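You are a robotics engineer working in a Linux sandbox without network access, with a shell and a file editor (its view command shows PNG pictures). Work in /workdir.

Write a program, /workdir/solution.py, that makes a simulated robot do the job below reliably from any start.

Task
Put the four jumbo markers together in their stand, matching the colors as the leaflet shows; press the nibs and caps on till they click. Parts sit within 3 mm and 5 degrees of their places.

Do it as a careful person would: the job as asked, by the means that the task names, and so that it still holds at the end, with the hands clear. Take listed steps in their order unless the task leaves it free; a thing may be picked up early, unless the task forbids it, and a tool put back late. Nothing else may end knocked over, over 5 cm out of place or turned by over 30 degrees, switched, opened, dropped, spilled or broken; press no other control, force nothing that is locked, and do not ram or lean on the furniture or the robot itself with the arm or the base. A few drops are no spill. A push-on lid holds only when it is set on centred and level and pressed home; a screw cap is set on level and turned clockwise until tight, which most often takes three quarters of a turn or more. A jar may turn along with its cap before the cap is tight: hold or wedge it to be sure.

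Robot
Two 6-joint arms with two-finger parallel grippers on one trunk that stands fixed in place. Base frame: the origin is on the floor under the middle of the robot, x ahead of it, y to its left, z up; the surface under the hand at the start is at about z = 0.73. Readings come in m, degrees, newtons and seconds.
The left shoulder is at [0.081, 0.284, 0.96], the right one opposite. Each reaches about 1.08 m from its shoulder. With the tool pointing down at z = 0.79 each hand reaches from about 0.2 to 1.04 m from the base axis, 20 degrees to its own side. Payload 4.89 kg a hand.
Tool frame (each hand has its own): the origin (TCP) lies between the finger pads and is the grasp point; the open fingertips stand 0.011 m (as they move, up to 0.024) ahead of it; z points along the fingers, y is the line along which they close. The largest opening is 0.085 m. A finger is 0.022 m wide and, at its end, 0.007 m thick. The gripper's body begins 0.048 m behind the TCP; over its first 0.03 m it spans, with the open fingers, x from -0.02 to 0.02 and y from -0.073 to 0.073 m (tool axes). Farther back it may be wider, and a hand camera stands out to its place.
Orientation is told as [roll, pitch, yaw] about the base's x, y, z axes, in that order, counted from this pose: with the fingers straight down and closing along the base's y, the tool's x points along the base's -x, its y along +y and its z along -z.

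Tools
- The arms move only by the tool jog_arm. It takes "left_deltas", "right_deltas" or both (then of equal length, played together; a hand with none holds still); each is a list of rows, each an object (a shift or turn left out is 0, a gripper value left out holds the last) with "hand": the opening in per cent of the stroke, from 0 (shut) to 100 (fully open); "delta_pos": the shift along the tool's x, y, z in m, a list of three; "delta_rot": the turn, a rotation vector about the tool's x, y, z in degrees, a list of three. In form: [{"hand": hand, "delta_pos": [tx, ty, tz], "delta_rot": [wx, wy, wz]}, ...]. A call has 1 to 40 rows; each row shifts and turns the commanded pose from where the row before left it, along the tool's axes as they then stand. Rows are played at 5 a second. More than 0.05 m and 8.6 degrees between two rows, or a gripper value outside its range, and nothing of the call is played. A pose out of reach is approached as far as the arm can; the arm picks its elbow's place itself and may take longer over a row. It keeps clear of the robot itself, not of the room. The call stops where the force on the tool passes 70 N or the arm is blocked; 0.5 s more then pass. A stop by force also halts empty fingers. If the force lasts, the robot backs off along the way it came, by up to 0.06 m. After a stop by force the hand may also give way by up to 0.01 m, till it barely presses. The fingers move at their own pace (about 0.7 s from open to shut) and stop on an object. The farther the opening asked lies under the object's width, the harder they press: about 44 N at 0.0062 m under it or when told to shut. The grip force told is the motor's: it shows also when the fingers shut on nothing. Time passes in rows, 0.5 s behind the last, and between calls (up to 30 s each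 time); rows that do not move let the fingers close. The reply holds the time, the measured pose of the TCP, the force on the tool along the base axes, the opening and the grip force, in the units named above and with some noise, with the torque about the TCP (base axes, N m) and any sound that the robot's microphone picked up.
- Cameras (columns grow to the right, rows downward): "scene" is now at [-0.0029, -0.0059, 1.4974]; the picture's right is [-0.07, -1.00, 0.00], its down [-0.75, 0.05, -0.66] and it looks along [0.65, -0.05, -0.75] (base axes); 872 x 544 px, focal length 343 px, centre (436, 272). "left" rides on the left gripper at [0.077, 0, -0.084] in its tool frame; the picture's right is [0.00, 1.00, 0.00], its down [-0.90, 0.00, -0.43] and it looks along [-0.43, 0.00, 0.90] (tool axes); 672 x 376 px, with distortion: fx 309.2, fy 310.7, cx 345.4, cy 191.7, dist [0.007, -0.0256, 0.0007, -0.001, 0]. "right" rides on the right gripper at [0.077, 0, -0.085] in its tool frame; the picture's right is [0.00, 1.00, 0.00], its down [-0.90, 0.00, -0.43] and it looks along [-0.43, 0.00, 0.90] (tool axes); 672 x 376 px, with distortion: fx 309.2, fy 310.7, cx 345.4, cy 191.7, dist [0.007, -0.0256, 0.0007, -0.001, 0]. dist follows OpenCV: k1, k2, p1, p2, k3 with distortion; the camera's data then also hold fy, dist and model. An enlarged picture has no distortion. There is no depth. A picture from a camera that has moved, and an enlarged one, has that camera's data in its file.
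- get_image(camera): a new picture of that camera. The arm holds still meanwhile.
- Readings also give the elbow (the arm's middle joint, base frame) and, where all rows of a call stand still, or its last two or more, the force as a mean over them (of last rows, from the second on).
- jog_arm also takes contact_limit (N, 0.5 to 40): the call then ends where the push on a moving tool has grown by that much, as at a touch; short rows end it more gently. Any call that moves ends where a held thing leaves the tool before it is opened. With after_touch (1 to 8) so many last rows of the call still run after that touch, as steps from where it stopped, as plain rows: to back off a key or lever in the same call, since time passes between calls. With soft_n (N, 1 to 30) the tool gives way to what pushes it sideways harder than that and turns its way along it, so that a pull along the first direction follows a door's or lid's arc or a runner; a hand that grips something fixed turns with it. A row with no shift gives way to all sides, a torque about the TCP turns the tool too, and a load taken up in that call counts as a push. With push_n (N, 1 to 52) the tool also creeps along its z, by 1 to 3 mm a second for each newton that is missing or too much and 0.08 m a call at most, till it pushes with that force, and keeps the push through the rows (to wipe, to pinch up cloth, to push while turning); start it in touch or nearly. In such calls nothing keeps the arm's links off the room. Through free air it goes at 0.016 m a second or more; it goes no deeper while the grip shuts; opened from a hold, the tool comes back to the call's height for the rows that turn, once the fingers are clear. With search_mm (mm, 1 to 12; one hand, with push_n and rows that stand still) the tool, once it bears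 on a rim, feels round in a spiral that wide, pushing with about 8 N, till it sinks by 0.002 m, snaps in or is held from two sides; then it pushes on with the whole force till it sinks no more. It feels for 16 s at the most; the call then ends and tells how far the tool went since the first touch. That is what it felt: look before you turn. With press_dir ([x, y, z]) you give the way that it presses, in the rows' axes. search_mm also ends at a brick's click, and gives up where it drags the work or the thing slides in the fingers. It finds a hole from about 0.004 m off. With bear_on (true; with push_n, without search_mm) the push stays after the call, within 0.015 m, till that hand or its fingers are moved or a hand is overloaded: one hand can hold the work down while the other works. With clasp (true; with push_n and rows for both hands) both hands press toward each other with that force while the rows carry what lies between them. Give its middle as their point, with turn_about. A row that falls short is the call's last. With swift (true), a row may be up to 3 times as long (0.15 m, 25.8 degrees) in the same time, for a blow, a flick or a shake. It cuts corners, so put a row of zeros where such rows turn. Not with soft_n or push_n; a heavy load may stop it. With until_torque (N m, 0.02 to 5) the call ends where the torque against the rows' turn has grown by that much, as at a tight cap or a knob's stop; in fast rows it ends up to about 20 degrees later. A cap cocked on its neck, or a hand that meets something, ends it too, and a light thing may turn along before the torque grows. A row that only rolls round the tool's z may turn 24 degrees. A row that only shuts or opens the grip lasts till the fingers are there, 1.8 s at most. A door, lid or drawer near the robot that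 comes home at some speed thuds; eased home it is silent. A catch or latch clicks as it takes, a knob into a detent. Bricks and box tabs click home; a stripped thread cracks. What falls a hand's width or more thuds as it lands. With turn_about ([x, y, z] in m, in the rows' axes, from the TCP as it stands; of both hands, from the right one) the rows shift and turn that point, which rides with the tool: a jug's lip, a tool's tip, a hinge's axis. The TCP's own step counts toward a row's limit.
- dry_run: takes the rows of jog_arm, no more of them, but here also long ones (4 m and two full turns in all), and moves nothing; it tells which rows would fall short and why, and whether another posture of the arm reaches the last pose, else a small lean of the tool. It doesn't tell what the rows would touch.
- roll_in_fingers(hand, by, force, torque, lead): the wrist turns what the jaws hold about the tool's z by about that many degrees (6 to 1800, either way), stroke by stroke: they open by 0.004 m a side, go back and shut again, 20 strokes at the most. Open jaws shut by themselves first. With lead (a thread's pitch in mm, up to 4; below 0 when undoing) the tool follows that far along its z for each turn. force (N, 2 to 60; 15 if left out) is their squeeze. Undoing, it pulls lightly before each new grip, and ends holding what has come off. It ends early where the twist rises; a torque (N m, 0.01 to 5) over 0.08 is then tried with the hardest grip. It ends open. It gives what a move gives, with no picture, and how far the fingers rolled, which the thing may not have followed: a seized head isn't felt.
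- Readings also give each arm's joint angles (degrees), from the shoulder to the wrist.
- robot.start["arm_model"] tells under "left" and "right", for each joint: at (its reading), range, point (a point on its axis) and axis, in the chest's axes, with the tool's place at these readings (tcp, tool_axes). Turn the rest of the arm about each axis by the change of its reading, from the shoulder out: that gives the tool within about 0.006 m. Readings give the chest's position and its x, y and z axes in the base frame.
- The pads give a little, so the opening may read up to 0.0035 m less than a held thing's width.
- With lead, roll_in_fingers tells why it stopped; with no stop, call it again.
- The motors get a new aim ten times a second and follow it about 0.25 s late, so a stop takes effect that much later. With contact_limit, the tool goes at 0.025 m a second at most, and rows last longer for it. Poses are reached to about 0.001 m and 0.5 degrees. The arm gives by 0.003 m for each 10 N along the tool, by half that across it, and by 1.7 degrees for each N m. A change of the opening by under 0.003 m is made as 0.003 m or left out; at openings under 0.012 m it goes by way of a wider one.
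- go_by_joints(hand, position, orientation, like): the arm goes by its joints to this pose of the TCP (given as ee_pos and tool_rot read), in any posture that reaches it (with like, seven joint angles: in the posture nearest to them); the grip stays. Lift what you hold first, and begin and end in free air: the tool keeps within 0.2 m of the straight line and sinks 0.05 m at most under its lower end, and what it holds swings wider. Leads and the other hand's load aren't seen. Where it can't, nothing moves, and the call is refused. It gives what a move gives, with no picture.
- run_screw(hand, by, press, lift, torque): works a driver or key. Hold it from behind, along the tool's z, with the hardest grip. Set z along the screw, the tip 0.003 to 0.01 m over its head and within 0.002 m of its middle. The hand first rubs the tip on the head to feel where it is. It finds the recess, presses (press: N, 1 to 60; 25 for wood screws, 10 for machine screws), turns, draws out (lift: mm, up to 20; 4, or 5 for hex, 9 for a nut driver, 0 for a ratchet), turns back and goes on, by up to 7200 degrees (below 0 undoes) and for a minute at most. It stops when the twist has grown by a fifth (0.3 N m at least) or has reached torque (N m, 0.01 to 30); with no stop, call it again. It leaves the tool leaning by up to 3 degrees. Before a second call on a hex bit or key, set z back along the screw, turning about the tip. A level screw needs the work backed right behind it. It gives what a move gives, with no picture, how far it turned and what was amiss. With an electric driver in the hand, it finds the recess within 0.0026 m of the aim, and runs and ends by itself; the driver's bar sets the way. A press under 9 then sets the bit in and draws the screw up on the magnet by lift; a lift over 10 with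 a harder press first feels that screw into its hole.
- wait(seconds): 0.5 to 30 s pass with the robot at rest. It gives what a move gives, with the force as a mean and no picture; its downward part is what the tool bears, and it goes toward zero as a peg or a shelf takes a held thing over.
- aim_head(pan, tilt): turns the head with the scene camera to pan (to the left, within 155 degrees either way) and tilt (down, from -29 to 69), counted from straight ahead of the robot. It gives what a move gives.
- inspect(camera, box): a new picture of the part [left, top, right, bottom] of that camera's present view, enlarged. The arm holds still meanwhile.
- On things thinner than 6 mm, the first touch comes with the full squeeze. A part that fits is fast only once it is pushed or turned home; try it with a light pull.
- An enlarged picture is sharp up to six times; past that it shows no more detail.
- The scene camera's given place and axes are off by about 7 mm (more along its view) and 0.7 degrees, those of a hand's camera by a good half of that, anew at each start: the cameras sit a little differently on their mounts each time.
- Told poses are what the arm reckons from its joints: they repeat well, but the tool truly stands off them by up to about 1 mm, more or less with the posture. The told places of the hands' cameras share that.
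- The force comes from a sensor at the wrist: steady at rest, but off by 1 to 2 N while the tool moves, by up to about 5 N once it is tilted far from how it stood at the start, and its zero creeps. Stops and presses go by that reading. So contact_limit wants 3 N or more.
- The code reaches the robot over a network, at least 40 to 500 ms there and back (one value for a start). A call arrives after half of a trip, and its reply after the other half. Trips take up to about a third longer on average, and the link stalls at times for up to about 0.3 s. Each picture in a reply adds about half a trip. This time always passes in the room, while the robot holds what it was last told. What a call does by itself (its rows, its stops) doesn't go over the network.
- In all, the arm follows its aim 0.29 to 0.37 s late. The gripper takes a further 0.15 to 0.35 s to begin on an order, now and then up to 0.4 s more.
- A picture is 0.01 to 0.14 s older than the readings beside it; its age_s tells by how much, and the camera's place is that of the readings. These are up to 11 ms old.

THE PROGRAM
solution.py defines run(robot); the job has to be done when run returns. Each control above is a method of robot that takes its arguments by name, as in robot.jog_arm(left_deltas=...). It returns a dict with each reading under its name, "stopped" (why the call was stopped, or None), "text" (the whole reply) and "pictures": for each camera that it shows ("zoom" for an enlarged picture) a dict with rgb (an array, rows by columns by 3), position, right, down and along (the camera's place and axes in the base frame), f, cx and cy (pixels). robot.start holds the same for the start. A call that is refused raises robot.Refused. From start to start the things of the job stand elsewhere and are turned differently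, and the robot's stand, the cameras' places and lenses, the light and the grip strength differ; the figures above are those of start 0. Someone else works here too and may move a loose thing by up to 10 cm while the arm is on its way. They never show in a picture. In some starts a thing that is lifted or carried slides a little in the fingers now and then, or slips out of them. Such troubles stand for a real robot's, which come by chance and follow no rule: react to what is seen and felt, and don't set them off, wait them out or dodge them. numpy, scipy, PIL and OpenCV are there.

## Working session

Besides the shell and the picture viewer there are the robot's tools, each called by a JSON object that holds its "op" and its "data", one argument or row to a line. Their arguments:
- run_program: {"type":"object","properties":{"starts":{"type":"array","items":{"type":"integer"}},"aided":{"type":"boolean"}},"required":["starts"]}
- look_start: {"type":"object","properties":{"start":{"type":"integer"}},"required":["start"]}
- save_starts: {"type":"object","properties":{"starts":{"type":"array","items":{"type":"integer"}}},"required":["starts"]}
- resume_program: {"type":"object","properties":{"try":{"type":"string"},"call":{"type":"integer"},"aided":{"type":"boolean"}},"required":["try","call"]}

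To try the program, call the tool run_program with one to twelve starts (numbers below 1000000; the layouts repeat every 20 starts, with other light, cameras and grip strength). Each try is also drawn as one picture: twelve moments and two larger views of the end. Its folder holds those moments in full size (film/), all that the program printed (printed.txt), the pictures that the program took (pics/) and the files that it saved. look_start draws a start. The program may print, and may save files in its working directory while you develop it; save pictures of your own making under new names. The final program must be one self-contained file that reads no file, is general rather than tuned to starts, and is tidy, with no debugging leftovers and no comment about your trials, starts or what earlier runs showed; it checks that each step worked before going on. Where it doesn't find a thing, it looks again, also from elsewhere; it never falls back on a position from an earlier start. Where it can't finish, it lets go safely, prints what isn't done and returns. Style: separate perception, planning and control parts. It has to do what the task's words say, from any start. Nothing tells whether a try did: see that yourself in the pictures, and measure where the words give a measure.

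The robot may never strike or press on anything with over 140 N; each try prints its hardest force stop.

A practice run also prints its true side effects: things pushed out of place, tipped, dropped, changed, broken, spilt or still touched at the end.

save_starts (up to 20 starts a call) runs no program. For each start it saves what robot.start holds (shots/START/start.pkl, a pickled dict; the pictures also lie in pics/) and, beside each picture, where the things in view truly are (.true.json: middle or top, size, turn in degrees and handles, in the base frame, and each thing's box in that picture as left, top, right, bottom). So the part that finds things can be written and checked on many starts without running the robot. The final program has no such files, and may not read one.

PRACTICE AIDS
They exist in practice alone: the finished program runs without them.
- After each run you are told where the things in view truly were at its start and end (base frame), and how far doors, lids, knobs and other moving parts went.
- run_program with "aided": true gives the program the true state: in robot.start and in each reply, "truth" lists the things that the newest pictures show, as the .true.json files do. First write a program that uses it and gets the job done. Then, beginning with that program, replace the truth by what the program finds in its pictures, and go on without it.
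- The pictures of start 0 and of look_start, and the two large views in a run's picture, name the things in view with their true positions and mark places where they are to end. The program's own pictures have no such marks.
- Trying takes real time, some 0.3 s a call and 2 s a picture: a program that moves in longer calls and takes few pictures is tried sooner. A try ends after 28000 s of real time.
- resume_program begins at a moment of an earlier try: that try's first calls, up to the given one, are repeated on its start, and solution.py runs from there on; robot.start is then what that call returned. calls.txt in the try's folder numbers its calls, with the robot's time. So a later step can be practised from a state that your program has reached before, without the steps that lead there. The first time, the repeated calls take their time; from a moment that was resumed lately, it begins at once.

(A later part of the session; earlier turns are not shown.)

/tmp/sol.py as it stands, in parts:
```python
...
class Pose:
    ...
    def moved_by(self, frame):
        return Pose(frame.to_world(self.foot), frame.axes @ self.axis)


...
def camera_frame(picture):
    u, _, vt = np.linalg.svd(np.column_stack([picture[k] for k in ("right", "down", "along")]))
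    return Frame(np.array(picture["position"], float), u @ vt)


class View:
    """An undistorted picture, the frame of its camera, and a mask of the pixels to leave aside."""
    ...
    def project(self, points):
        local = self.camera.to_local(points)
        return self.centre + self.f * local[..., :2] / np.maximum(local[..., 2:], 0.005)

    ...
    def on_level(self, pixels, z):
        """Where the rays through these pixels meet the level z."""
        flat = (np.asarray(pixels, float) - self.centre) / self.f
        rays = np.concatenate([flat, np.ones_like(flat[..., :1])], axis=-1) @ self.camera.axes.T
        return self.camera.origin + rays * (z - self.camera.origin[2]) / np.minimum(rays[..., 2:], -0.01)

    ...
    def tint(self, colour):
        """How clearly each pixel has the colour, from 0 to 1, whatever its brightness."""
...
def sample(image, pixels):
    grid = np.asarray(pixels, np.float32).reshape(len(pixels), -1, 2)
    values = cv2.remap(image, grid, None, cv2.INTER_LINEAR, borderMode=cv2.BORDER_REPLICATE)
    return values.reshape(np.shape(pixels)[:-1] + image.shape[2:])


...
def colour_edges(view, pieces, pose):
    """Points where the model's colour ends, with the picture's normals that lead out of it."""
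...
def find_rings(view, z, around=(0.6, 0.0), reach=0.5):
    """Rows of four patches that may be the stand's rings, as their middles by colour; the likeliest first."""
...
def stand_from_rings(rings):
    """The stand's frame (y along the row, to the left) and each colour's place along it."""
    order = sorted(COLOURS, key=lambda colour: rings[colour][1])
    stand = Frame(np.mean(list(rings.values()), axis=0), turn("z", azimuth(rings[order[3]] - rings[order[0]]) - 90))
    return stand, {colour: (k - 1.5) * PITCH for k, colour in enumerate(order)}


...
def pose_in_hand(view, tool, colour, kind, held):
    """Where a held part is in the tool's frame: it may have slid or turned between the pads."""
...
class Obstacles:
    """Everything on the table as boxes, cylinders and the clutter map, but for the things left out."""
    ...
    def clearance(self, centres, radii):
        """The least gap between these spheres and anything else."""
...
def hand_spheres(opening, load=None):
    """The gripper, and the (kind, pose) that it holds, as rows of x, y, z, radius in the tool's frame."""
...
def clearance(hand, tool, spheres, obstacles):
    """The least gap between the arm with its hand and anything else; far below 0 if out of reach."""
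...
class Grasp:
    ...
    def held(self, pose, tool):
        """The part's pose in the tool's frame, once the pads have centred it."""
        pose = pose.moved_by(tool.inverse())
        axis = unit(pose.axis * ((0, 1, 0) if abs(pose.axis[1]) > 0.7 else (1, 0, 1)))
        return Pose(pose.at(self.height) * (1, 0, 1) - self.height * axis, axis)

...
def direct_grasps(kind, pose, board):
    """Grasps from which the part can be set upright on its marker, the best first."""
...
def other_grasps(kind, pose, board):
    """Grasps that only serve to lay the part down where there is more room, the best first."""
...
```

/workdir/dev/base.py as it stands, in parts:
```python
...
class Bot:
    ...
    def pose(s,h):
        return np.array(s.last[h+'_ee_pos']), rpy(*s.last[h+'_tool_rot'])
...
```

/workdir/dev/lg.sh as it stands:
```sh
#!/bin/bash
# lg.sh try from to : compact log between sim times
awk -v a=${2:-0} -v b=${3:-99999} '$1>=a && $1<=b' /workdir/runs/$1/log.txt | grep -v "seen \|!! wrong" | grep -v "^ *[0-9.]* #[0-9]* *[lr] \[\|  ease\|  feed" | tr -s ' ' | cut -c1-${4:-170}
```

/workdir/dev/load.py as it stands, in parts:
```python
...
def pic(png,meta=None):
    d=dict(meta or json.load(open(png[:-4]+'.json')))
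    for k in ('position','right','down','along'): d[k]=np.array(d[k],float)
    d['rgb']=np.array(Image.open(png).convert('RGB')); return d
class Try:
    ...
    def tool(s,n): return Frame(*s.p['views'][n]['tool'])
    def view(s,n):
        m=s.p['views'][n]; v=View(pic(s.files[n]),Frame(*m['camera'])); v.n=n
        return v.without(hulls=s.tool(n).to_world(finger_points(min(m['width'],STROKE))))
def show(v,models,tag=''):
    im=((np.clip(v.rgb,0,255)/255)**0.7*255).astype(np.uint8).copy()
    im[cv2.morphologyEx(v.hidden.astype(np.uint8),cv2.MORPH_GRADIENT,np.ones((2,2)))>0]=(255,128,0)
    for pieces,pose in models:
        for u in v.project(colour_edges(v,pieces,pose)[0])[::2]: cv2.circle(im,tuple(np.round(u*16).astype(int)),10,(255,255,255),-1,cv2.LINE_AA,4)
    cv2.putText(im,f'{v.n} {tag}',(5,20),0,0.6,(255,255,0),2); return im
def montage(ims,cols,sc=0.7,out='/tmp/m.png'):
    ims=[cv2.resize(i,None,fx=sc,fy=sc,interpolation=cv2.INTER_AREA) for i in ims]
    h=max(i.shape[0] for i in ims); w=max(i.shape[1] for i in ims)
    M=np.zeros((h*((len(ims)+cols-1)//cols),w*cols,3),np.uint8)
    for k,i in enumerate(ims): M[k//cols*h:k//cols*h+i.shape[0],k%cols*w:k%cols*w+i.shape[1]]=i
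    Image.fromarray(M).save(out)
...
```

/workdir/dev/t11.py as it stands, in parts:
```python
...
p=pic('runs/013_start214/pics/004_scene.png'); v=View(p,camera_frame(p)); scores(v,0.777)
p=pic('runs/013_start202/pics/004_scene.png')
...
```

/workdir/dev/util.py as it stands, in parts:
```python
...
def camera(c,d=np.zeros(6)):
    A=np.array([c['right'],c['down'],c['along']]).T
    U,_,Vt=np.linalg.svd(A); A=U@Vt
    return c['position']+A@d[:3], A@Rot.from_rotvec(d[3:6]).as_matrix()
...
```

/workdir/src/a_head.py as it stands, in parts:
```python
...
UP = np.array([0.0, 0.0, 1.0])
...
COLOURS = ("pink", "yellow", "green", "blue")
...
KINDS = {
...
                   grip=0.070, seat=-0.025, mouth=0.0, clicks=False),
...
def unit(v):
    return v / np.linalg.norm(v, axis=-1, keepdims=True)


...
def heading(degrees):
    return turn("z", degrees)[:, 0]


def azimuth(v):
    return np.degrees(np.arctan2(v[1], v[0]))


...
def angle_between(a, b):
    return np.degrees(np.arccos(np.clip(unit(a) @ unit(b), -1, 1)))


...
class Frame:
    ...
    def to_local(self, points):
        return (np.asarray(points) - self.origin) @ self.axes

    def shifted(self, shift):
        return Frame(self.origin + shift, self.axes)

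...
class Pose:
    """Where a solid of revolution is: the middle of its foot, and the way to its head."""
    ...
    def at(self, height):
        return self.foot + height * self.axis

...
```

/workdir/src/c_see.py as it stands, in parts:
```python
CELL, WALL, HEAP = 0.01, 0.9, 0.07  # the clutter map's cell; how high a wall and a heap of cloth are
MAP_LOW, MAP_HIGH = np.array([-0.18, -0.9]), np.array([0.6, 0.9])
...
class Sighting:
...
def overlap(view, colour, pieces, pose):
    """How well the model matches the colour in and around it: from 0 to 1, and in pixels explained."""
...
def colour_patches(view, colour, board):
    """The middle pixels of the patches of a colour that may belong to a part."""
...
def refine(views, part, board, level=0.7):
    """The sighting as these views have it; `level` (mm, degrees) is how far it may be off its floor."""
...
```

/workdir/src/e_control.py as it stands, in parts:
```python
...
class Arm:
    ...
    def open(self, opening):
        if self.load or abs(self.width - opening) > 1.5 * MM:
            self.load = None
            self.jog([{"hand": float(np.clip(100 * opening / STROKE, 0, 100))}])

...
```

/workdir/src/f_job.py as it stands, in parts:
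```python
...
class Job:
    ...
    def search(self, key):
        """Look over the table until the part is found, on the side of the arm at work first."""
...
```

View /tmp/m.png

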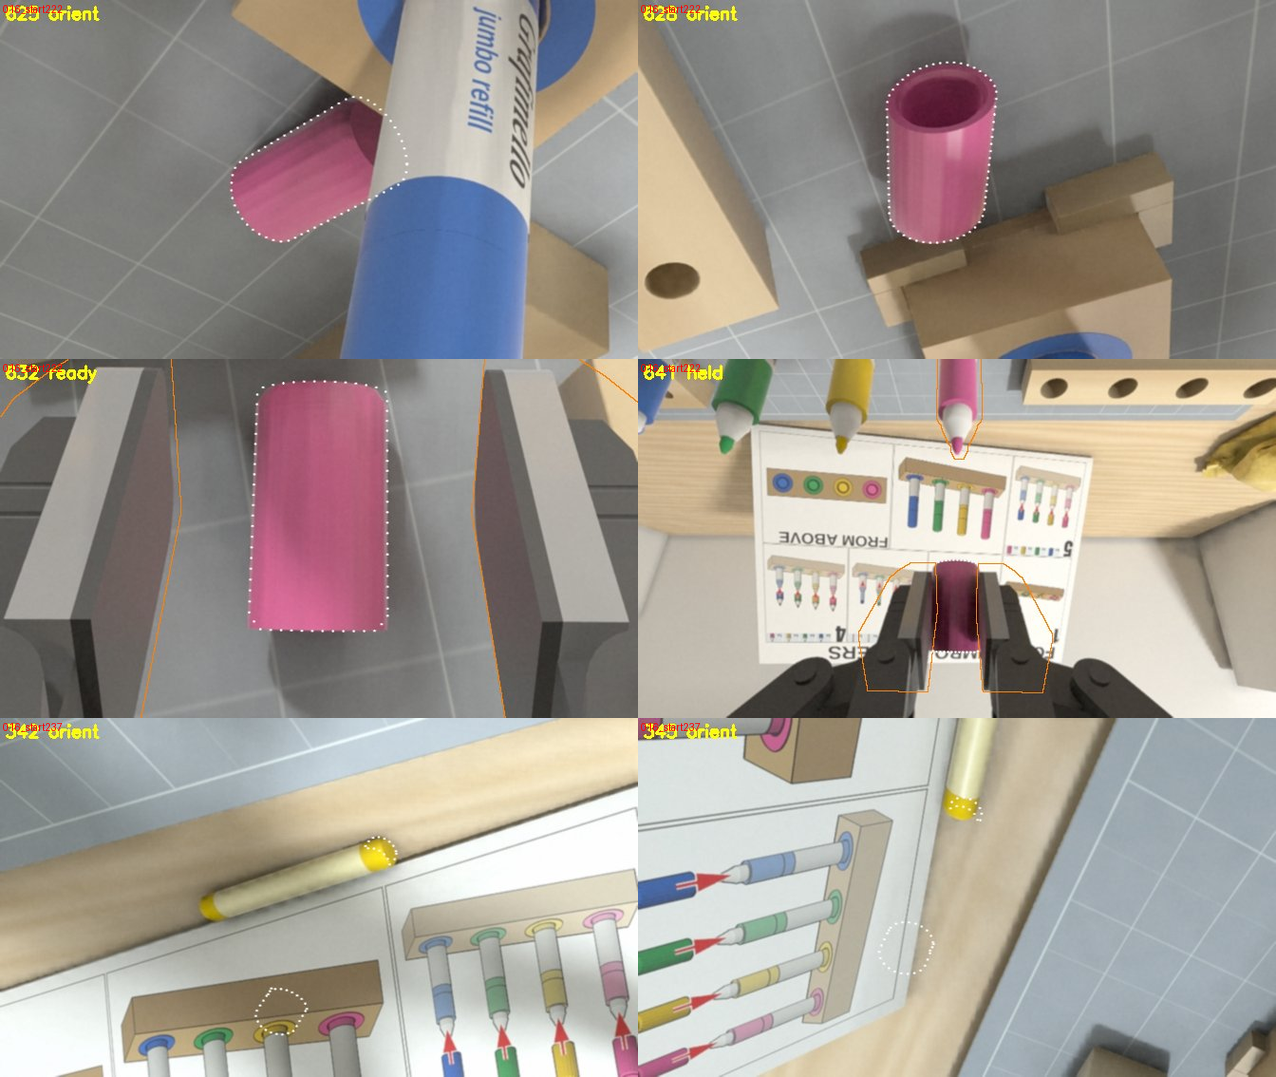

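```bash
cd /workdir; dev/lg.sh 016_start233 0 9999 150 | grep -A3 "== blue nib [01]" | head; dev/lg.sh 016_start238 0 9999 130 | awk '/== pink nib 0/,/== pink cap 0/' | grep -v "seating\|refine\|picked" | head -64
```

```text
 681.1 #476 == blue nib 0
 692.5 #482 orient blue nib [114.8 252.4 -19.4] az -119 lean 90.3 0.81 err [-0.2 0.6 -0.2] tilt 90 
 692.5 #482 SETBACK the fingers have no room to take it
 696.1 #483 == blue nib 1
 703.8 #489 seating 486 [ -0.4 -84.5 0.1] lean [-0.2 -0.1] proud None true (-97.0, 90)
 719.2 #498 orient blue nib [114.7 252.1 -19.5] az -119 lean 90.1 0.94 err [-0.3 0.2 -0.2] tilt 90 
 721.6 #499 noway
 457.6 #311 == pink nib 0
 470.3 #319 orient pink nib [115.7 187.9 -20.1] az 108 lean 90.0 1.00 err [ 0. -0.4 -0.3] tilt 90 
 476.0 #322 pick left w 20 play 6 h 0 yaw 0 tilt -25 roll 13
 491.0 #331 SETBACK it slipped out of the fingers
 493.9 #332 == yellow nib 0
 505.1 #339 orient yellow nib [ 2.9 180.4 -20.2] az -65 lean 90.0 0.96 err [-0.1 -0.5 -0.4] tilt 90 
 511.1 #342 pick left w 20 play 14 h 12 yaw 0 tilt -28 roll 0.0
 528.1 #352 held 352 foot change [ 7.8 -0.2 2.5] axis [-3.2 0.1 -0.1] 0.96 err [ 7. -0.8 2.5] tilt 0
 530.2 #354 target 354 [ 0.6 27.5 59.8] change [ 0. 0.2 -0.2] lean [-0.1 0.7] 0.92
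 549.1 #368 rim [-2.1 -2.4 -0. ] foot [ 0.9 27.3 73.3]
 566.9 #381 rim [-7.2 0. 0. ] foot [ 0.6 26. 73.4]
 584.6 #394 rim [ 4.4 -4.4 0. ] foot [-0.7 27.5 73.1]
 601.2 #406 rim [-9.3 -5.9 0. ] foot [ 0.6 26.6 73.2]
 619.0 #419 rim [-5.5 -0.5 0. ] foot [ 0. 26. 73.1]
 628.4 #427 held 427 foot change [-0.1 -0. -0. ] axis [-0.6 -0.1 -0. ] 0.96 err [ 6.7 -0.9 1.8] tilt 2
 630.3 #429 target 429 [-1.5 27.3 60.1] change [-2.1 -0.2 0.2] lean [-1.2 -0.3] 0.92
 646.3 #441 rim [4.5 4.5 0. ] foot [-1.3 27.1 73.3]
 662.7 #453 rim [-0.1 1.2 0. ] foot [ 0.2 27.8 73.2]
 680.5 #466 rim [ 4.7 6.7 -0. ] foot [ 0.2 27.6 73.2]
 698.3 #479 rim [10.3 4.4 0. ] foot [-0.4 28.6 73.2]
 716.6 #492 rim [-3.6 -2.4 0. ] foot [ 0.8 29.4 73.1]
 728.7 #502 held 502 foot change [-0.3 0. -0. ] axis [-0.2 -0.1 -0. ] 0.93 err [ 5.9 -0.7 2.2] tilt 3
 730.6 #504 target 504 [-2.1 27.2 60.2] change [-0.7 -0.1 0.1] lean [-1.7 -0.7] 0.93
 748.4 #517 rim [4.2 6.2 0. ] foot [-1.7 26.4 73.1]
 767.6 #531 rim [-0.4 6.3 -0. ] foot [-2.3 27.6 73.2]
 785.5 #544 rim [13.7 5. 0. ] foot [-2.3 28.5 73.2]
 803.5 #557 rim [3. 7.3 0. ] foot [-1.2 28.5 73.1]
 821.4 #570 rim [8.8 3. 0. ] foot [ 0. 29.7 73.1]
 830.4 #576 SETBACK it catches on its marker
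 849.6 #585 laid down
 849.6 #585 == green nib 0
 881.6 #611 orient green nib [ -5.3 371.7 -37. ] az 80 lean 90.6 0.81 err [-0.4 0.1 -0.4] tilt 90 
 886.5 #614 pick left w 20 play 14 h 18 yaw 0 tilt 0 roll 0
 915.6 #630 laid down
 926.3 #637 orient green nib [-150.1 150.5 -19.8] az -0 lean 90.4 0.99 err [-0.3 0.1 -0.1] tilt 90 
 931.9 #640 pick left w 20 play 14 h 12 yaw 0 tilt -45 roll 0.0
 947.3 #650 held 650 foot change [-0.7 0.1 -0. ] axis [ 1.4 0.3 -0. ] 0.94 err [ 0.2 -0.1 0.4] tilt 1
 949.3 #652 target 652 [ -0.4 -28.6 59.5] change [ 0.7 -0.3 -0.6] lean [-0.7 -0.5] 0.88
 985.8 #678 top press
1025.8 #706 == blue nib 0
1035.2 #712 orient blue nib [-14.9 315.1 -20.3] az -80 lean 90.0 0.99 err [-0.1 -0.8 -0.4] tilt 90 
1041.5 #715 pick left w 20 play 14 h 12 yaw 0 tilt -45 roll 0.0
1058.2 #725 held 725 foot change [-0.5 -0.1 0.2] axis [ 0.6 -0.1 -0. ] 0.98 err [-0.2 -0.1 -0.2] tilt 1
1060.2 #727 target 727 [ -0.1 -84.6 59.3] change [ 0.6 -0.3 -0.7] lean [-1.1 -0. ] 0.92
1092.8 #750 top press
1134.7 #779 == pink nib 1
1150.4 #791 orient pink nib [ -9.8 555.9 -36.9] az 157 lean 89.9 0.96 err [ 0.5 -0.1 -0.1] tilt 90 
1153.0 #792 noway
1153.0 #792 noway
1153.0 #792 noway
1156.2 #794 pick left w 20 play 14 h 12 yaw 0 tilt 25 roll 0
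1188.2 #811 laid down
1199.0 #818 orient pink nib [-149.1 152.8 -19.7] az 0 lean 90.0 0.99 err [-0.3 -0.5 0.1] tilt 90 
1205.1 #821 pick left w 20 play 14 h 12 yaw 0 tilt -45 roll 0.0
1220.1 #831 held 831 foot change [-0.4 0.1 0.2] axis [ 1. 0.2 -0. ] 0.93 err [-0.4 -0. -0.2] tilt 0
1222.2 #833 target 833 [-0.9 83.5 60.2] change [-0. -0.2 0.2] lean [-0.7 -1.2] 0.86
1257.3 #858 top press
1294.4 #884 == yellow nib 1
1310.7 #896 orient yellow nib [-152.2 228.4 -20. ] az 1 lean 89.9 0.99 err [-0.4 -0.5 -0.1] tilt 90 
1316.1 #899 pick left w 20 play 14 h 12 yaw 0 tilt -45 roll 0.0
1331.5 #909 held 909 foot change [-0.8 -0.1 -0.5] axis [ 1.5 0.1 -0. ] 0.95 err [-0.6 0.2 -0.5] tilt 0
1333.7 #911 target 911 [-0.1 26.7 59.5] change [ 0.3 -0.2 -0.3] lean [-1.1 -1.4] 0.91
1365.2 #933 == pink cap 0
```

```bash
cd /workdir; cat > dev/t15.py <<'E'
from load import *
import re
T=Try('runs/016_start233'); ns=[o for o in T.p['orient'] if o[1:3]==('nib','blue')][0]
ims=[show(T.view(n),[(KINDS['nib'].pieces,Pose(*ns[3:]))]) for n in ns[0]]
T=Try('runs/016_start237')
v=T.view(342); ims.append(cv2.resize(show(v,[])[110:225,190:420],None,fx=2.9,fy=2.9))
v=T.view(245); ims.append(show(v,[]))
montage(ims,2,0.95)
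E
python dev/t15.py
```

```text
(no output)
```

View /tmp/m.png

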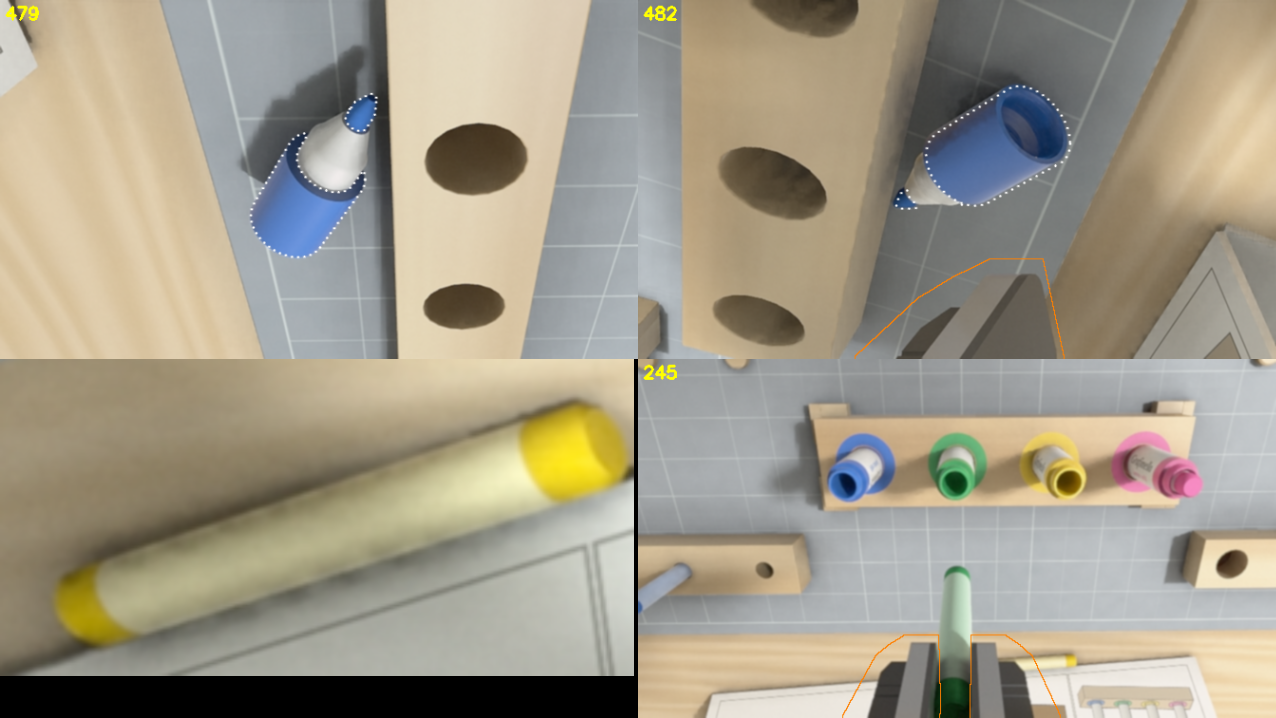

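```bash
cd /workdir; cat > dev/held.py <<'E'
import re,glob,sys,numpy as np
np.set_printoptions(precision=1,suppress=True)
st={}
for d in sorted(glob.glob('/workdir/runs/'+sys.argv[1]+'*')):
    cur=None;first=False
    for l in open(d+'/log.txt'):
        m=re.search(r'== (\w+) (\w+)',l)
        if m: cur=m.groups()
        if ' pick ' in l: first=True; pk=l.split('pick')[1].split()
        m=re.search(r'held (\d+) foot change \[(.*?)\] axis \[(.*?)\] (\S+)(?: err \[(.*?)\] tilt (\d+))?',l)
        if m:
            ch,ax=[np.array(m.group(i).split(),float) for i in (2,3)]; e=np.array((m.group(5) or '0 0 0').split(),float)
            if first: st.setdefault(cur[1],[]).append([*ch,ax[0],*e,float(m.group(4))])
            if np.linalg.norm(ch)>2.2 or np.linalg.norm(ax)>3 or np.linalg.norm(e)>2.2 or float(m.group(4))<0.8: print(d[-3:],*cur,m.group(1),'tilt',pk[10],'ch',ch,'ax',ax,m.group(4),'err',e,m.group(6))
            first=False
for k,v in st.items(): v=np.array(v); print(k,len(v),'med',np.median(v,axis=0).round(2),'mad',(1.5*np.median(abs(v-np.median(v,axis=0)),axis=0)).round(2))
E
python dev/held.py 016; for s in runs/016*; do echo -n "${s: -3}: rims $(grep -c ' rim ' $s/log.txt) top $(grep -c 'top press' $s/log.txt) snap $(grep -c snap $s/log.txt); "; done
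```

```text
220 yellow barrel 90 tilt 0 ch [ 0.5 -0.7  0.5] ax [-0.7  0.2 -0. ] 0.90 err [-1.3 -1.  -1.7] 0
220 yellow core 233 tilt 0 ch [ 0.2 -0.6 -0.5] ax [-0.3  0.4 -0. ] 0.88 err [-2.  -1.1 -2.1] 0
220 green core 265 tilt 0 ch [ 0.3  0.3 -0.5] ax [-0.3 -0.2 -0. ] 0.92 err [-1.3 -0.4 -1.8] 0
220 blue core 297 tilt 0 ch [ 0.2 -0.6 -0.6] ax [-0.3  0.5 -0. ] 0.96 err [-1.7 -1.2 -2. ] 1
220 green nib 484 tilt -45 ch [ 0.2 -0.4  0. ] ax [-1.2 -0.3 -0. ] 0.97 err [ 0.9 -1.6 -1.4] 0
220 pink cap 661 tilt -45 ch [ 0.1  0.1 -0.1] ax [-0.3  0.1  0. ] 0.78 err [-0.8 -0.5 -2.1] 0
220 yellow cap 735 tilt -45 ch [-0.4  0.1  0.2] ax [ 0.1  0.2 -0. ] 0.87 err [-1.1 -0.7 -2. ] 1
220 blue cap 875 tilt -45 ch [0.4 0.1 0.5] ax [-0.7 -0.1 -0. ] 0.92 err [-0.1 -0.6 -2.2] 0
222 pink cap 716 tilt -45 ch [-0.4 -0.1  2.4] ax [-0.2 -0.1 -0. ] 0.98 err [1.5 0.1 0.1] 178
233 yellow nib 407 tilt -45 ch [-0.6 -0.   0.2] ax [ 3.  -0.1 -0.1] 0.94 err [-0.9  0.6  0.4] 3
238 yellow nib 352 tilt -28 ch [ 7.8 -0.2  2.5] ax [-3.2  0.1 -0.1] 0.96 err [ 7.  -0.8  2.5] 0
238 yellow nib 427 tilt -28 ch [-0.1 -0.  -0. ] ax [-0.6 -0.1 -0. ] 0.96 err [ 6.7 -0.9  1.8] 2
238 yellow nib 502 tilt -28 ch [-0.3  0.  -0. ] ax [-0.2 -0.1 -0. ] 0.93 err [ 5.9 -0.7  2.2] 3
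barrel 48 med [ 0.4  0.1  0.7 -0.5 -0.1 -0.1 -0.2  0.9] mad [0.1 0.6 0.3 0.1 0.7 0.6 0.6 0. ]
core 47 med [ 0.2  0.   0.  -0.2 -0.2  0.1 -0.2  1. ] mad [0.1 0.5 0.3 0.1 0.5 0.5 0.6 0. ]
nib 47 med [ 0.   0.   0.1  0.1  0.2  0.1 -0.2  1. ] mad [0.8 0.3 0.3 1.4 0.8 0.6 0.5 0. ]
cap 47 med [0.2 0.1 0.1 0.  0.2 0.1 0.  0.9] mad [0.3 0.3 0.3 0.6 0.8 0.3 0.6 0. ]
220: rims 0 top 6 snap 8; 222: rims 15 top 5 snap 8; 225: rims 4 top 5 snap 8; 226: rims 1 top 6 snap 8; 228: rims 0 top 6 snap 8; 229: rims 0 top 4 snap 8; 233: rims 0 top 2 snap 6; 234: rims 0 top 4 snap 8; 235: rims 0 top 4 snap 8; 236: rims 0 top 4 snap 8; 237: rims 0 top 4 snap 6; 238: rims 15 top 7 snap 8; 
```

```bash
cd /workdir; cat > dev/t16.py <<'E'
from load import *
T=Try('runs/016_start238'); b=T.board
o=[o for o in T.p['orient'] if o[1:3]==('nib','yellow')][0]; pose=Pose(*o[3:]); k=KINDS['nib']
g=[g for g in direct_grasps(k,pose,b) if abs(g.tilt+28)<1][0]; held=g.held(pose,g.tool(pose))
v=T.view(352); tool=T.tool(352)
import sol
old=sol.fit
def f(*a,**kw):
    r=old(*a,**kw); print((r[0].foot-held.moved_by(tool).foot)*1000,np.degrees(r[0].axis),round(r[1],2),len(colour_edges(v,k.pieces,r[0])[0])); return r
sol.fit=f
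r=pose_in_hand(v,tool,'yellow',k,held)
ims=[cv2.resize(show(v,[(k.pieces,p.moved_by(tool))])[130:376,200:470],None,fx=2.4,fy=2.4) for p in (held,r[0])]
montage(ims,2,1.0)
E
python dev/t16.py
```

```text
[-0.1 -0.1 -0.3] [-0.4  0.  57.3] 0.77 72
[ 7.  -0.2  2.2] [-3.4  0.1 57.2] 0.95 73
```

View /tmp/m.png

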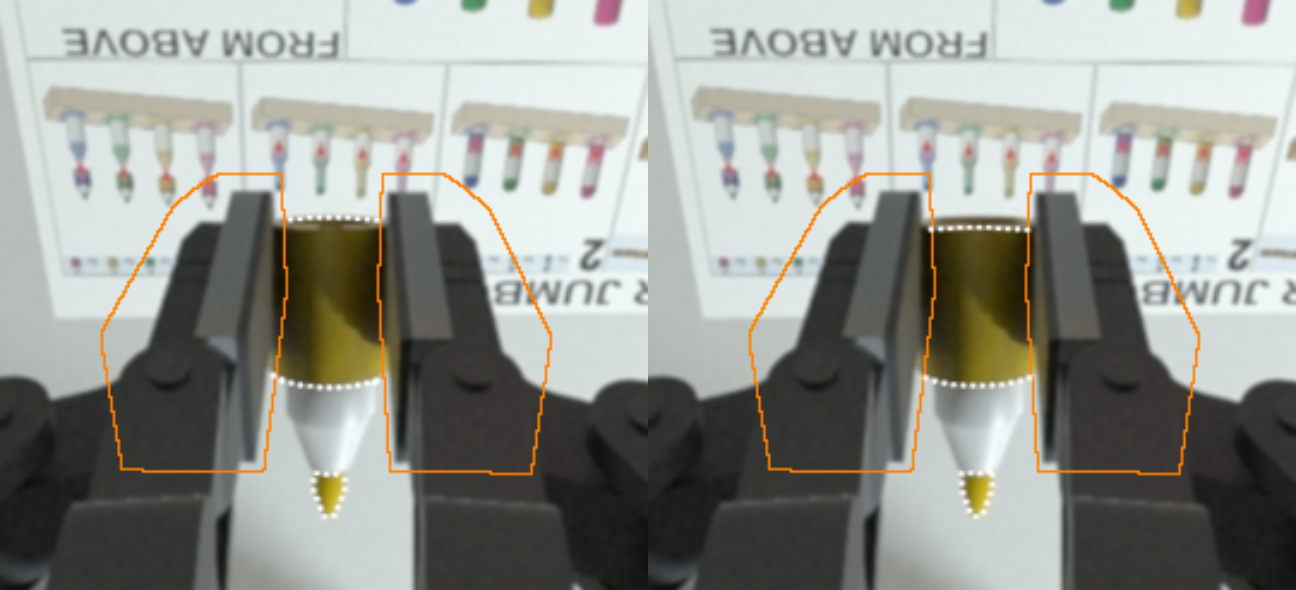

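```bash
cd /workdir; cat > dev/t17.py <<'E'
from load import *
T=Try('runs/016_start233'); b=T.board
for c in COLOURS: b.done[c]=3
o=[o for o in T.p['orient'] if o[1:3]==('nib','blue')][0]; pose=Pose(*o[3:]); k=KINDS['nib']
ob=Obstacles(b); room=b.room.copy()
def gaps(g):
    t=g.tool(pose); return min(clearance('left',t.shifted(UP*r),hand_spheres(g.opening),ob) for r in (0,.012,.03,.045))*1000
G=other_grasps(k,pose,b)
a=np.array([gaps(g) for g in G]); b.room=room*0+1; c=np.array([gaps(g) for g in G]); b.room=room
for i in np.argsort(-np.minimum(c,2)-0.01*a)[:6]: g=G[i]; print('%.1f %.1f'%(a[i],c[i]),g.width,g.play,g.height,g.yaw,g.tilt,g.roll)
for i in np.argsort(-a)[:4]: g=G[i]; print('%.1f %.1f'%(a[i],c[i]),g.width,g.play,g.height,g.yaw,g.tilt,g.roll)
i0=int((0.10-MAP_LOW[0])/CELL); j0=int((0.15-MAP_LOW[1])/CELL); print((T.heights[i0:i0+14,j0:j0+18][::-1,::-1]*100).astype(int))
T=Try('runs/016_start237'); b=T.board; b.done['yellow']=1
for n in (333,339,342,345):
    v=T.view(n); k=KINDS['core']
    ax=heading(-86); true=Pose(np.array([0.738,0.031,0.7352])-ax*0.044,ax)
    g=refine([v],Sighting('core','yellow',true,0),b)
    print(n,'patches',[(b.frame.to_local(v.on_level(p,0.735))[:2]*1000).astype(int).tolist() for p in colour_patches(v,'yellow',b)],'share %.2f'%g.share,np.round(overlap(v,'yellow',k.pieces,g.pose),2),b.frame.to_local(g.pose.foot)*1000,azimuth(g.pose.axis).round(),'body tint',sample(v.tint('yellow'),v.project(g.pose.at(np.array([[.02],[.044],[.07]])))).round(2).tolist())
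i0=int((0.10-MAP_LOW[0])/CELL); j0=int((-0.04-MAP_LOW[1])/CELL); print((T.heights[i0:i0+14,j0:j0+14][::-1,::-1]*100).astype(int))
E
python dev/t17.py
```

```text
0.0 3.1 0.02 0.0055 0.0 180 -45 13
0.0 2.7 0.02 0.009000000000000001 0.0 180 -45 13
0.0 1.8 0.02 0.014 0.0 180 -45 13
-7.0 1.9 0.02 0.0055 0.006 180 -45 13
-17.0 1.6 0.02 0.0055 0.0 180 25 13
-17.0 1.6 0.02 0.0055 0.0 0 -25 -13
0.0 2.7 0.02 0.009000000000000001 0.0 180 -45 13
0.0 3.1 0.02 0.0055 0.0 180 -45 13
0.0 1.8 0.02 0.014 0.0 180 -45 13
-0.7 -0.7 0.02 0.0055 0.0 180 -45 0
[[ 0  0  0  0  0  0  0  0  0 31 31 31 31 31 31 31 31 31]
 [ 0  0  0  0  0  0  0  0  0 28 28 28 28 28 28 28 28 28]
 [ 0  0  0  0  0  0  0  0  0 24 24 24 24 24 24 24 24 24]
 [ 0  0  0  0  0  0  0  0  0 21 21 21 21 21 21 21 21 21]
 [ 0  0  0  0  0  0  0  0  0 17 17 17 17 17 17 17 17 17]
 [ 0  0  0  0  0  0  0  0  0 14 14 14 14 14 14 14 14 14]
 [ 0  0  0  0  0  0  0  0  0 10 10 10 10 10 10 10 10 10]
 [ 0  0  0  0  0  0  0  0  0  7  7  7  7  7  7  7  7  7]
 [ 0  0  0  0  0  0  0  0  0  3  3  3  3  3  3  3  3  3]
 [ 0  0  0  0  0  0  0  0  0  0  0  0  0  0  0  0  0  0]
 [ 0  0  0  0  0  0  0  0  0  0  0  0  0  0  0  0  0  0]
 [ 0  0  0  0  0  0  0  0  0  0  0  0  0  0  0  0  0  0]
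 [ 0  0  0  0  0  0  0  0  0  0  0  0  0  0  0  0  0  0]
 [ 0  0  0  0  0  0  0  0  0  0  0  0  0  0  0  0  0  0]]
333 patches [[-7, 2], [168, 63], [174, -16]] share 0.92 [0.3 6.8] [168.5  69.1 -42.5] -86.0 body tint [0.36000001430511475, 0.4000000059604645, 0.4000000059604645]
339 patches [[-10, 18], [170, 64], [176, -14]] share 0.95 [ 0.3 -7.6] [170.6  69.1 -42.4] -86.0 body tint [0.4099999964237213, 0.36000001430511475, 0.41999998688697815]
342 patches [[169, 65], [175, -16]] share 0.98 [  0.4 400.3] [168.4  71.3 -41.7] -86.0 body tint [0.4000000059604645, 0.3700000047683716, 0.3700000047683716]
345 patches [[170, 67], [224, 187], [260, 231]] share 0.98 [  0.4 127.2] [169.8  70.  -41.5] -87.0 body tint [0.12999999523162842, 0.4099999964237213, 0.0]
[[31 31 31 31 31 31 17 17 17 17 17 17 17 17]
 [28 28 28 28 28 28 14 14 14 14 14 14 14 14]
 [24 24 24 24 24 24 10 10 10 10 10 10 10 10]
 [21 21 21 21 21 21  7  7  7  7  7  7  7  7]
 [17 17 17 17 17 17  3  3  3  3  3  3  3  3]
 [14 14 14 14 14 14  0  0  0  0  0  0  0  0]
 [10 10 10 10 10 10  0  0  0  0  0  0  0  0]
 [ 7  7  7  7  7  7  0  0  0  0  0  0  0  0]
 [ 3  3  3  3  3  3  0  0  0  0  0  0  0  0]
 [ 0  0  0  0  0  0  0  0  0  0  0  0  0  0]
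 [ 0  0  0  0  0  0  0  0  0  0  0  0  0  0]
 [ 0  0  0  0  0  0  0  0  0  0  0  0  0  0]
 [ 0  0  0  0  0  0  0  0  0  0  0  0  0  0]
 [ 0  0  0  0  0  0  0  0  0  0  0  0  0  0]]
```

```bash
cd /workdir; cat > dev/t18.py <<'E'
from load import *
for f,c in (('runs/013_start202/pics/004_scene.png',[(293,197),(478,217),(283,50),(491,64)]),('runs/013_start214/pics/006_scene.png',[(425,225),(561,218),(418,117),(567,112)])):
    p=pic(f); v=View(p,camera_frame(p)); st,_=stand_from_rings(next(find_rings(v,0.777)))
    a,b=v.on_level(c[:2],0.73); w=unit(b-a); o=v.camera.origin; print('foot',st.to_local([a,b])*1000,np.linalg.norm(b-a))
    for foot,px in zip((a,b),c[2:]):
        r=v.on_level(px,0.73)-o; t=o+r*((foot-o)@w)/(r@w); d=t-foot; print(' top',d*1000,'lean',angle_between(d,UP))
E
python dev/t18.py; python - <<'E'
from PIL import Image
import glob
fs=sorted(glob.glob('/workdir/runs/016_start233/film/*')); print(fs[-3:])
E
```

```text
foot [[ 219.5  265.5  -47. ]
 [ 136.6 -151.4  -47. ]] 0.42504064843948564
 top [149.1 -31.5 262. ] lean 30.192943334509724
 top [-592.8  125.4  720.6] lean 40.0577465114422
foot [[ 177.8  131.4  -47. ]
 [ 209.2 -280.4  -47. ]] 0.4129943634045365
 top [336.   25.7 159.8] lean 64.63349610111166
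 top [162.7  12.4 249. ] lean 33.236258970051885
['/workdir/runs/016_start233/film/09_873s.png', '/workdir/runs/016_start233/film/10_1078s.png', '/workdir/runs/016_start233/film/11_1204s.png']
```

```bash
cd /workdir; wc -l src/*.py; cat dev/mk.sh; cat src/a_head.py
```

```text
  177 src/a_head.py
  260 src/b_see.py
  219 src/c_see.py
  354 src/d_plan.py
  204 src/e_control.py
  373 src/f_job.py
 1587 total
#!/bin/bash
# mk.sh [extra files]: solution.py = src + extras
cd /workdir && cat src/*.py "$@" > solution.py && python -c "import ast;ast.parse(open('solution.py').read())" && wc -l solution.py
"""Put four jumbo markers together in their stand: barrels, ink cores, nibs, caps.

The file has five parts: the kit's dimensions, perception, planning, control and the job.
Lengths are in metres and angles in degrees, in the robot's base frame unless said otherwise.
"""
import collections
import contextlib
import copy
import itertools
import re
from dataclasses import dataclass

import cv2
import numpy as np
from scipy import ndimage
from scipy.optimize import least_squares
from scipy.spatial.transform import Rotation

# ======================================================================================
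# The kit, and a little geometry
# ======================================================================================

MM = 0.001
UP = np.array([0.0, 0.0, 1.0])
HANDS = {"left": 1, "right": -1}
COLOURS = ("pink", "yellow", "green", "blue")
STEPS = ("barrel", "core", "nib", "cap")  # the leaflet's order


@dataclass
class Kind:
    """A kind of part: a solid of revolution, and how it goes into its marker."""
    pieces: list  # convex pieces from foot to head: (is coloured, [(height, radius), ...] in mm)
    grip: float  # height over the foot at which it is held
    seat: float  # height of its foot over the stand's top when it is in place
    mouth: float  # the same, when it rests on the rim that it has to pass
    clicks: bool
    release: float = 0.0  # how far short of its seat the fingers have to let go of it

    @property
    def length(self):
        return self.pieces[-1][1][-1][0] * MM

    @property
    def racked(self):
        return not self.clicks

    @property
    def radius(self):
        return max(r for _, circles in self.pieces for _, r in circles) * MM


KINDS = {
    "barrel": Kind([(True, [(0, 9), (1, 10), (30, 10)]), (False, [(30, 10), (70, 10)]),
                    (True, [(70, 10), (78, 10)]), (True, [(78, 7.5), (85, 7.5)])],
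                   grip=0.070, seat=-0.025, mouth=0.0, clicks=False),
    "core": Kind([(True, [(0, 4), (1.5, 5.2), (8.8, 5.2)]), (False, [(8.8, 5.2), (79.2, 5.2)]),
                  (True, [(79.2, 5.2), (86.5, 5.2), (88, 4)])],
                 grip=0.080, seat=-0.017, mouth=0.060, clicks=False, release=0.009),
    "nib": Kind([(True, [(0, 10), (24, 10)]), (False, [(24, 7.5), (30, 7.5), (40, 3.6)]),
                 (True, [(40, 2.6), (44, 2.6), (48, 1)])],
                grip=0.012, seat=0.053, mouth=0.060, clicks=True),
    "cap": Kind([(True, [(0, 10), (32, 10), (34, 8.5)])],
                grip=0.018, seat=0.077, mouth=0.083, clicks=True),
}
NECK, NECK_RADIUS = (0.024, 0.030), 0.0075  # the nib's white neck above its sleeve
RING_RADIUS, RING_HEIGHT, HOLE_RADIUS, PITCH = 0.018, 0.0006, 0.0105, 0.056
RING = [(True, [(RING_HEIGHT / MM, RING_RADIUS / MM)])]

# The board that carries the stand, measured from the middle of the stand's top.
TABLE_LEVEL, MAT_LEVEL, RACK_LEVEL = -0.047, -0.030, -0.006
TABLE = (-2.0, 2.0, -2.0, 2.0, TABLE_LEVEL)  # x from, x to, y from, y to, top
MAT = (-0.185, 0.135, -0.370, 0.370, MAT_LEVEL)
STAND = (-0.032, 0.032, -0.119, 0.119, 0.0)
RACKS = [(0.052, 0.088, 0.140, 0.350, RACK_LEVEL), (0.052, 0.088, -0.350, -0.140, RACK_LEVEL)]
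ROW = [side * (0.161 + k * PITCH) for side in (1, -1) for k in range(4)]
RACK_X, PEG_X, PEG_RADIUS, PEG_HEIGHT = 0.070, -0.060, 0.007, 0.005
TABLE_HINT = 0.73  # about where the table is, until the hands' cameras have measured it


def unit(v):
    return v / np.linalg.norm(v, axis=-1, keepdims=True)


def turn(axis, degrees):
    return Rotation.from_euler(axis, degrees, degrees=True).as_matrix()


def heading(degrees):
    return turn("z", degrees)[:, 0]


def azimuth(v):
    return np.degrees(np.arctan2(v[1], v[0]))


def wrap(degrees):
    return (degrees + 180.0) % 360.0 - 180.0


def angle_between(a, b):
    return np.degrees(np.arccos(np.clip(unit(a) @ unit(b), -1, 1)))


def basis(axis):
    """Columns x, y, z with z along the axis and y level."""
    side = np.cross(UP, axis)
    y = unit(side) if np.linalg.norm(side) > 1e-3 else unit(np.cross(axis, [1.0, 0, 0]))
    return np.column_stack([np.cross(y, axis), y, axis])


@dataclass
class Frame:
    """An origin and three axes (the columns of a matrix)."""
    origin: np.ndarray
    axes: np.ndarray

    def to_world(self, points):
        return self.origin + np.asarray(points) @ self.axes.T

    def to_local(self, points):
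        return (np.asarray(points) - self.origin) @ self.axes

    def shifted(self, shift):
        return Frame(self.origin + shift, self.axes)

    def then(self, other):
        return Frame(self.to_world(other.origin), self.axes @ other.axes)

    def inverse(self):
        return Frame(-self.origin @ self.axes, self.axes.T)


@dataclass
class Pose:
    """Where a solid of revolution is: the middle of its foot, and the way to its head."""
    foot: np.ndarray
    axis: np.ndarray

    def at(self, height):
        return self.foot + height * self.axis

    def flipped(self, length):
        return Pose(self.at(length), -self.axis)

    def moved_by(self, frame):
        return Pose(frame.to_world(self.foot), frame.axes @ self.axis)


def joint_height(kind):
    """The height over the stand's top (mm) from which a part shows when it is in place."""
    return (kind.seat if kind.clicks else kind.mouth) / MM


def marker_pieces(steps_done):
    """What shows of a marker after so many steps, with heights counted from the stand's top."""
    pieces, ceiling = [], np.inf
    for kind in [KINDS[name] for name in STEPS[:steps_done]][::-1]:
        pieces = clip_pieces(kind.pieces, kind.seat / MM, joint_height(kind), ceiling) + pieces
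        ceiling = min(ceiling, joint_height(kind))
    return RING + pieces


def marker_top(steps_done):
    return marker_pieces(steps_done)[-1][1][-1][0] * MM


def clip_pieces(pieces, lift, low, high):
    """The pieces, lifted and cut to the heights between low and high (all in mm)."""
    kept = []
    for coloured, circles in pieces:
        heights, radii = (np.array(circles, float) + (lift, 0)).T
        if min(heights[-1], high) - max(heights[0], low) > 0.5:
            cut = np.unique(np.clip(heights, low, high))
            kept.append((coloured, list(zip(cut, np.interp(cut, heights, radii)))))
    return kept
```

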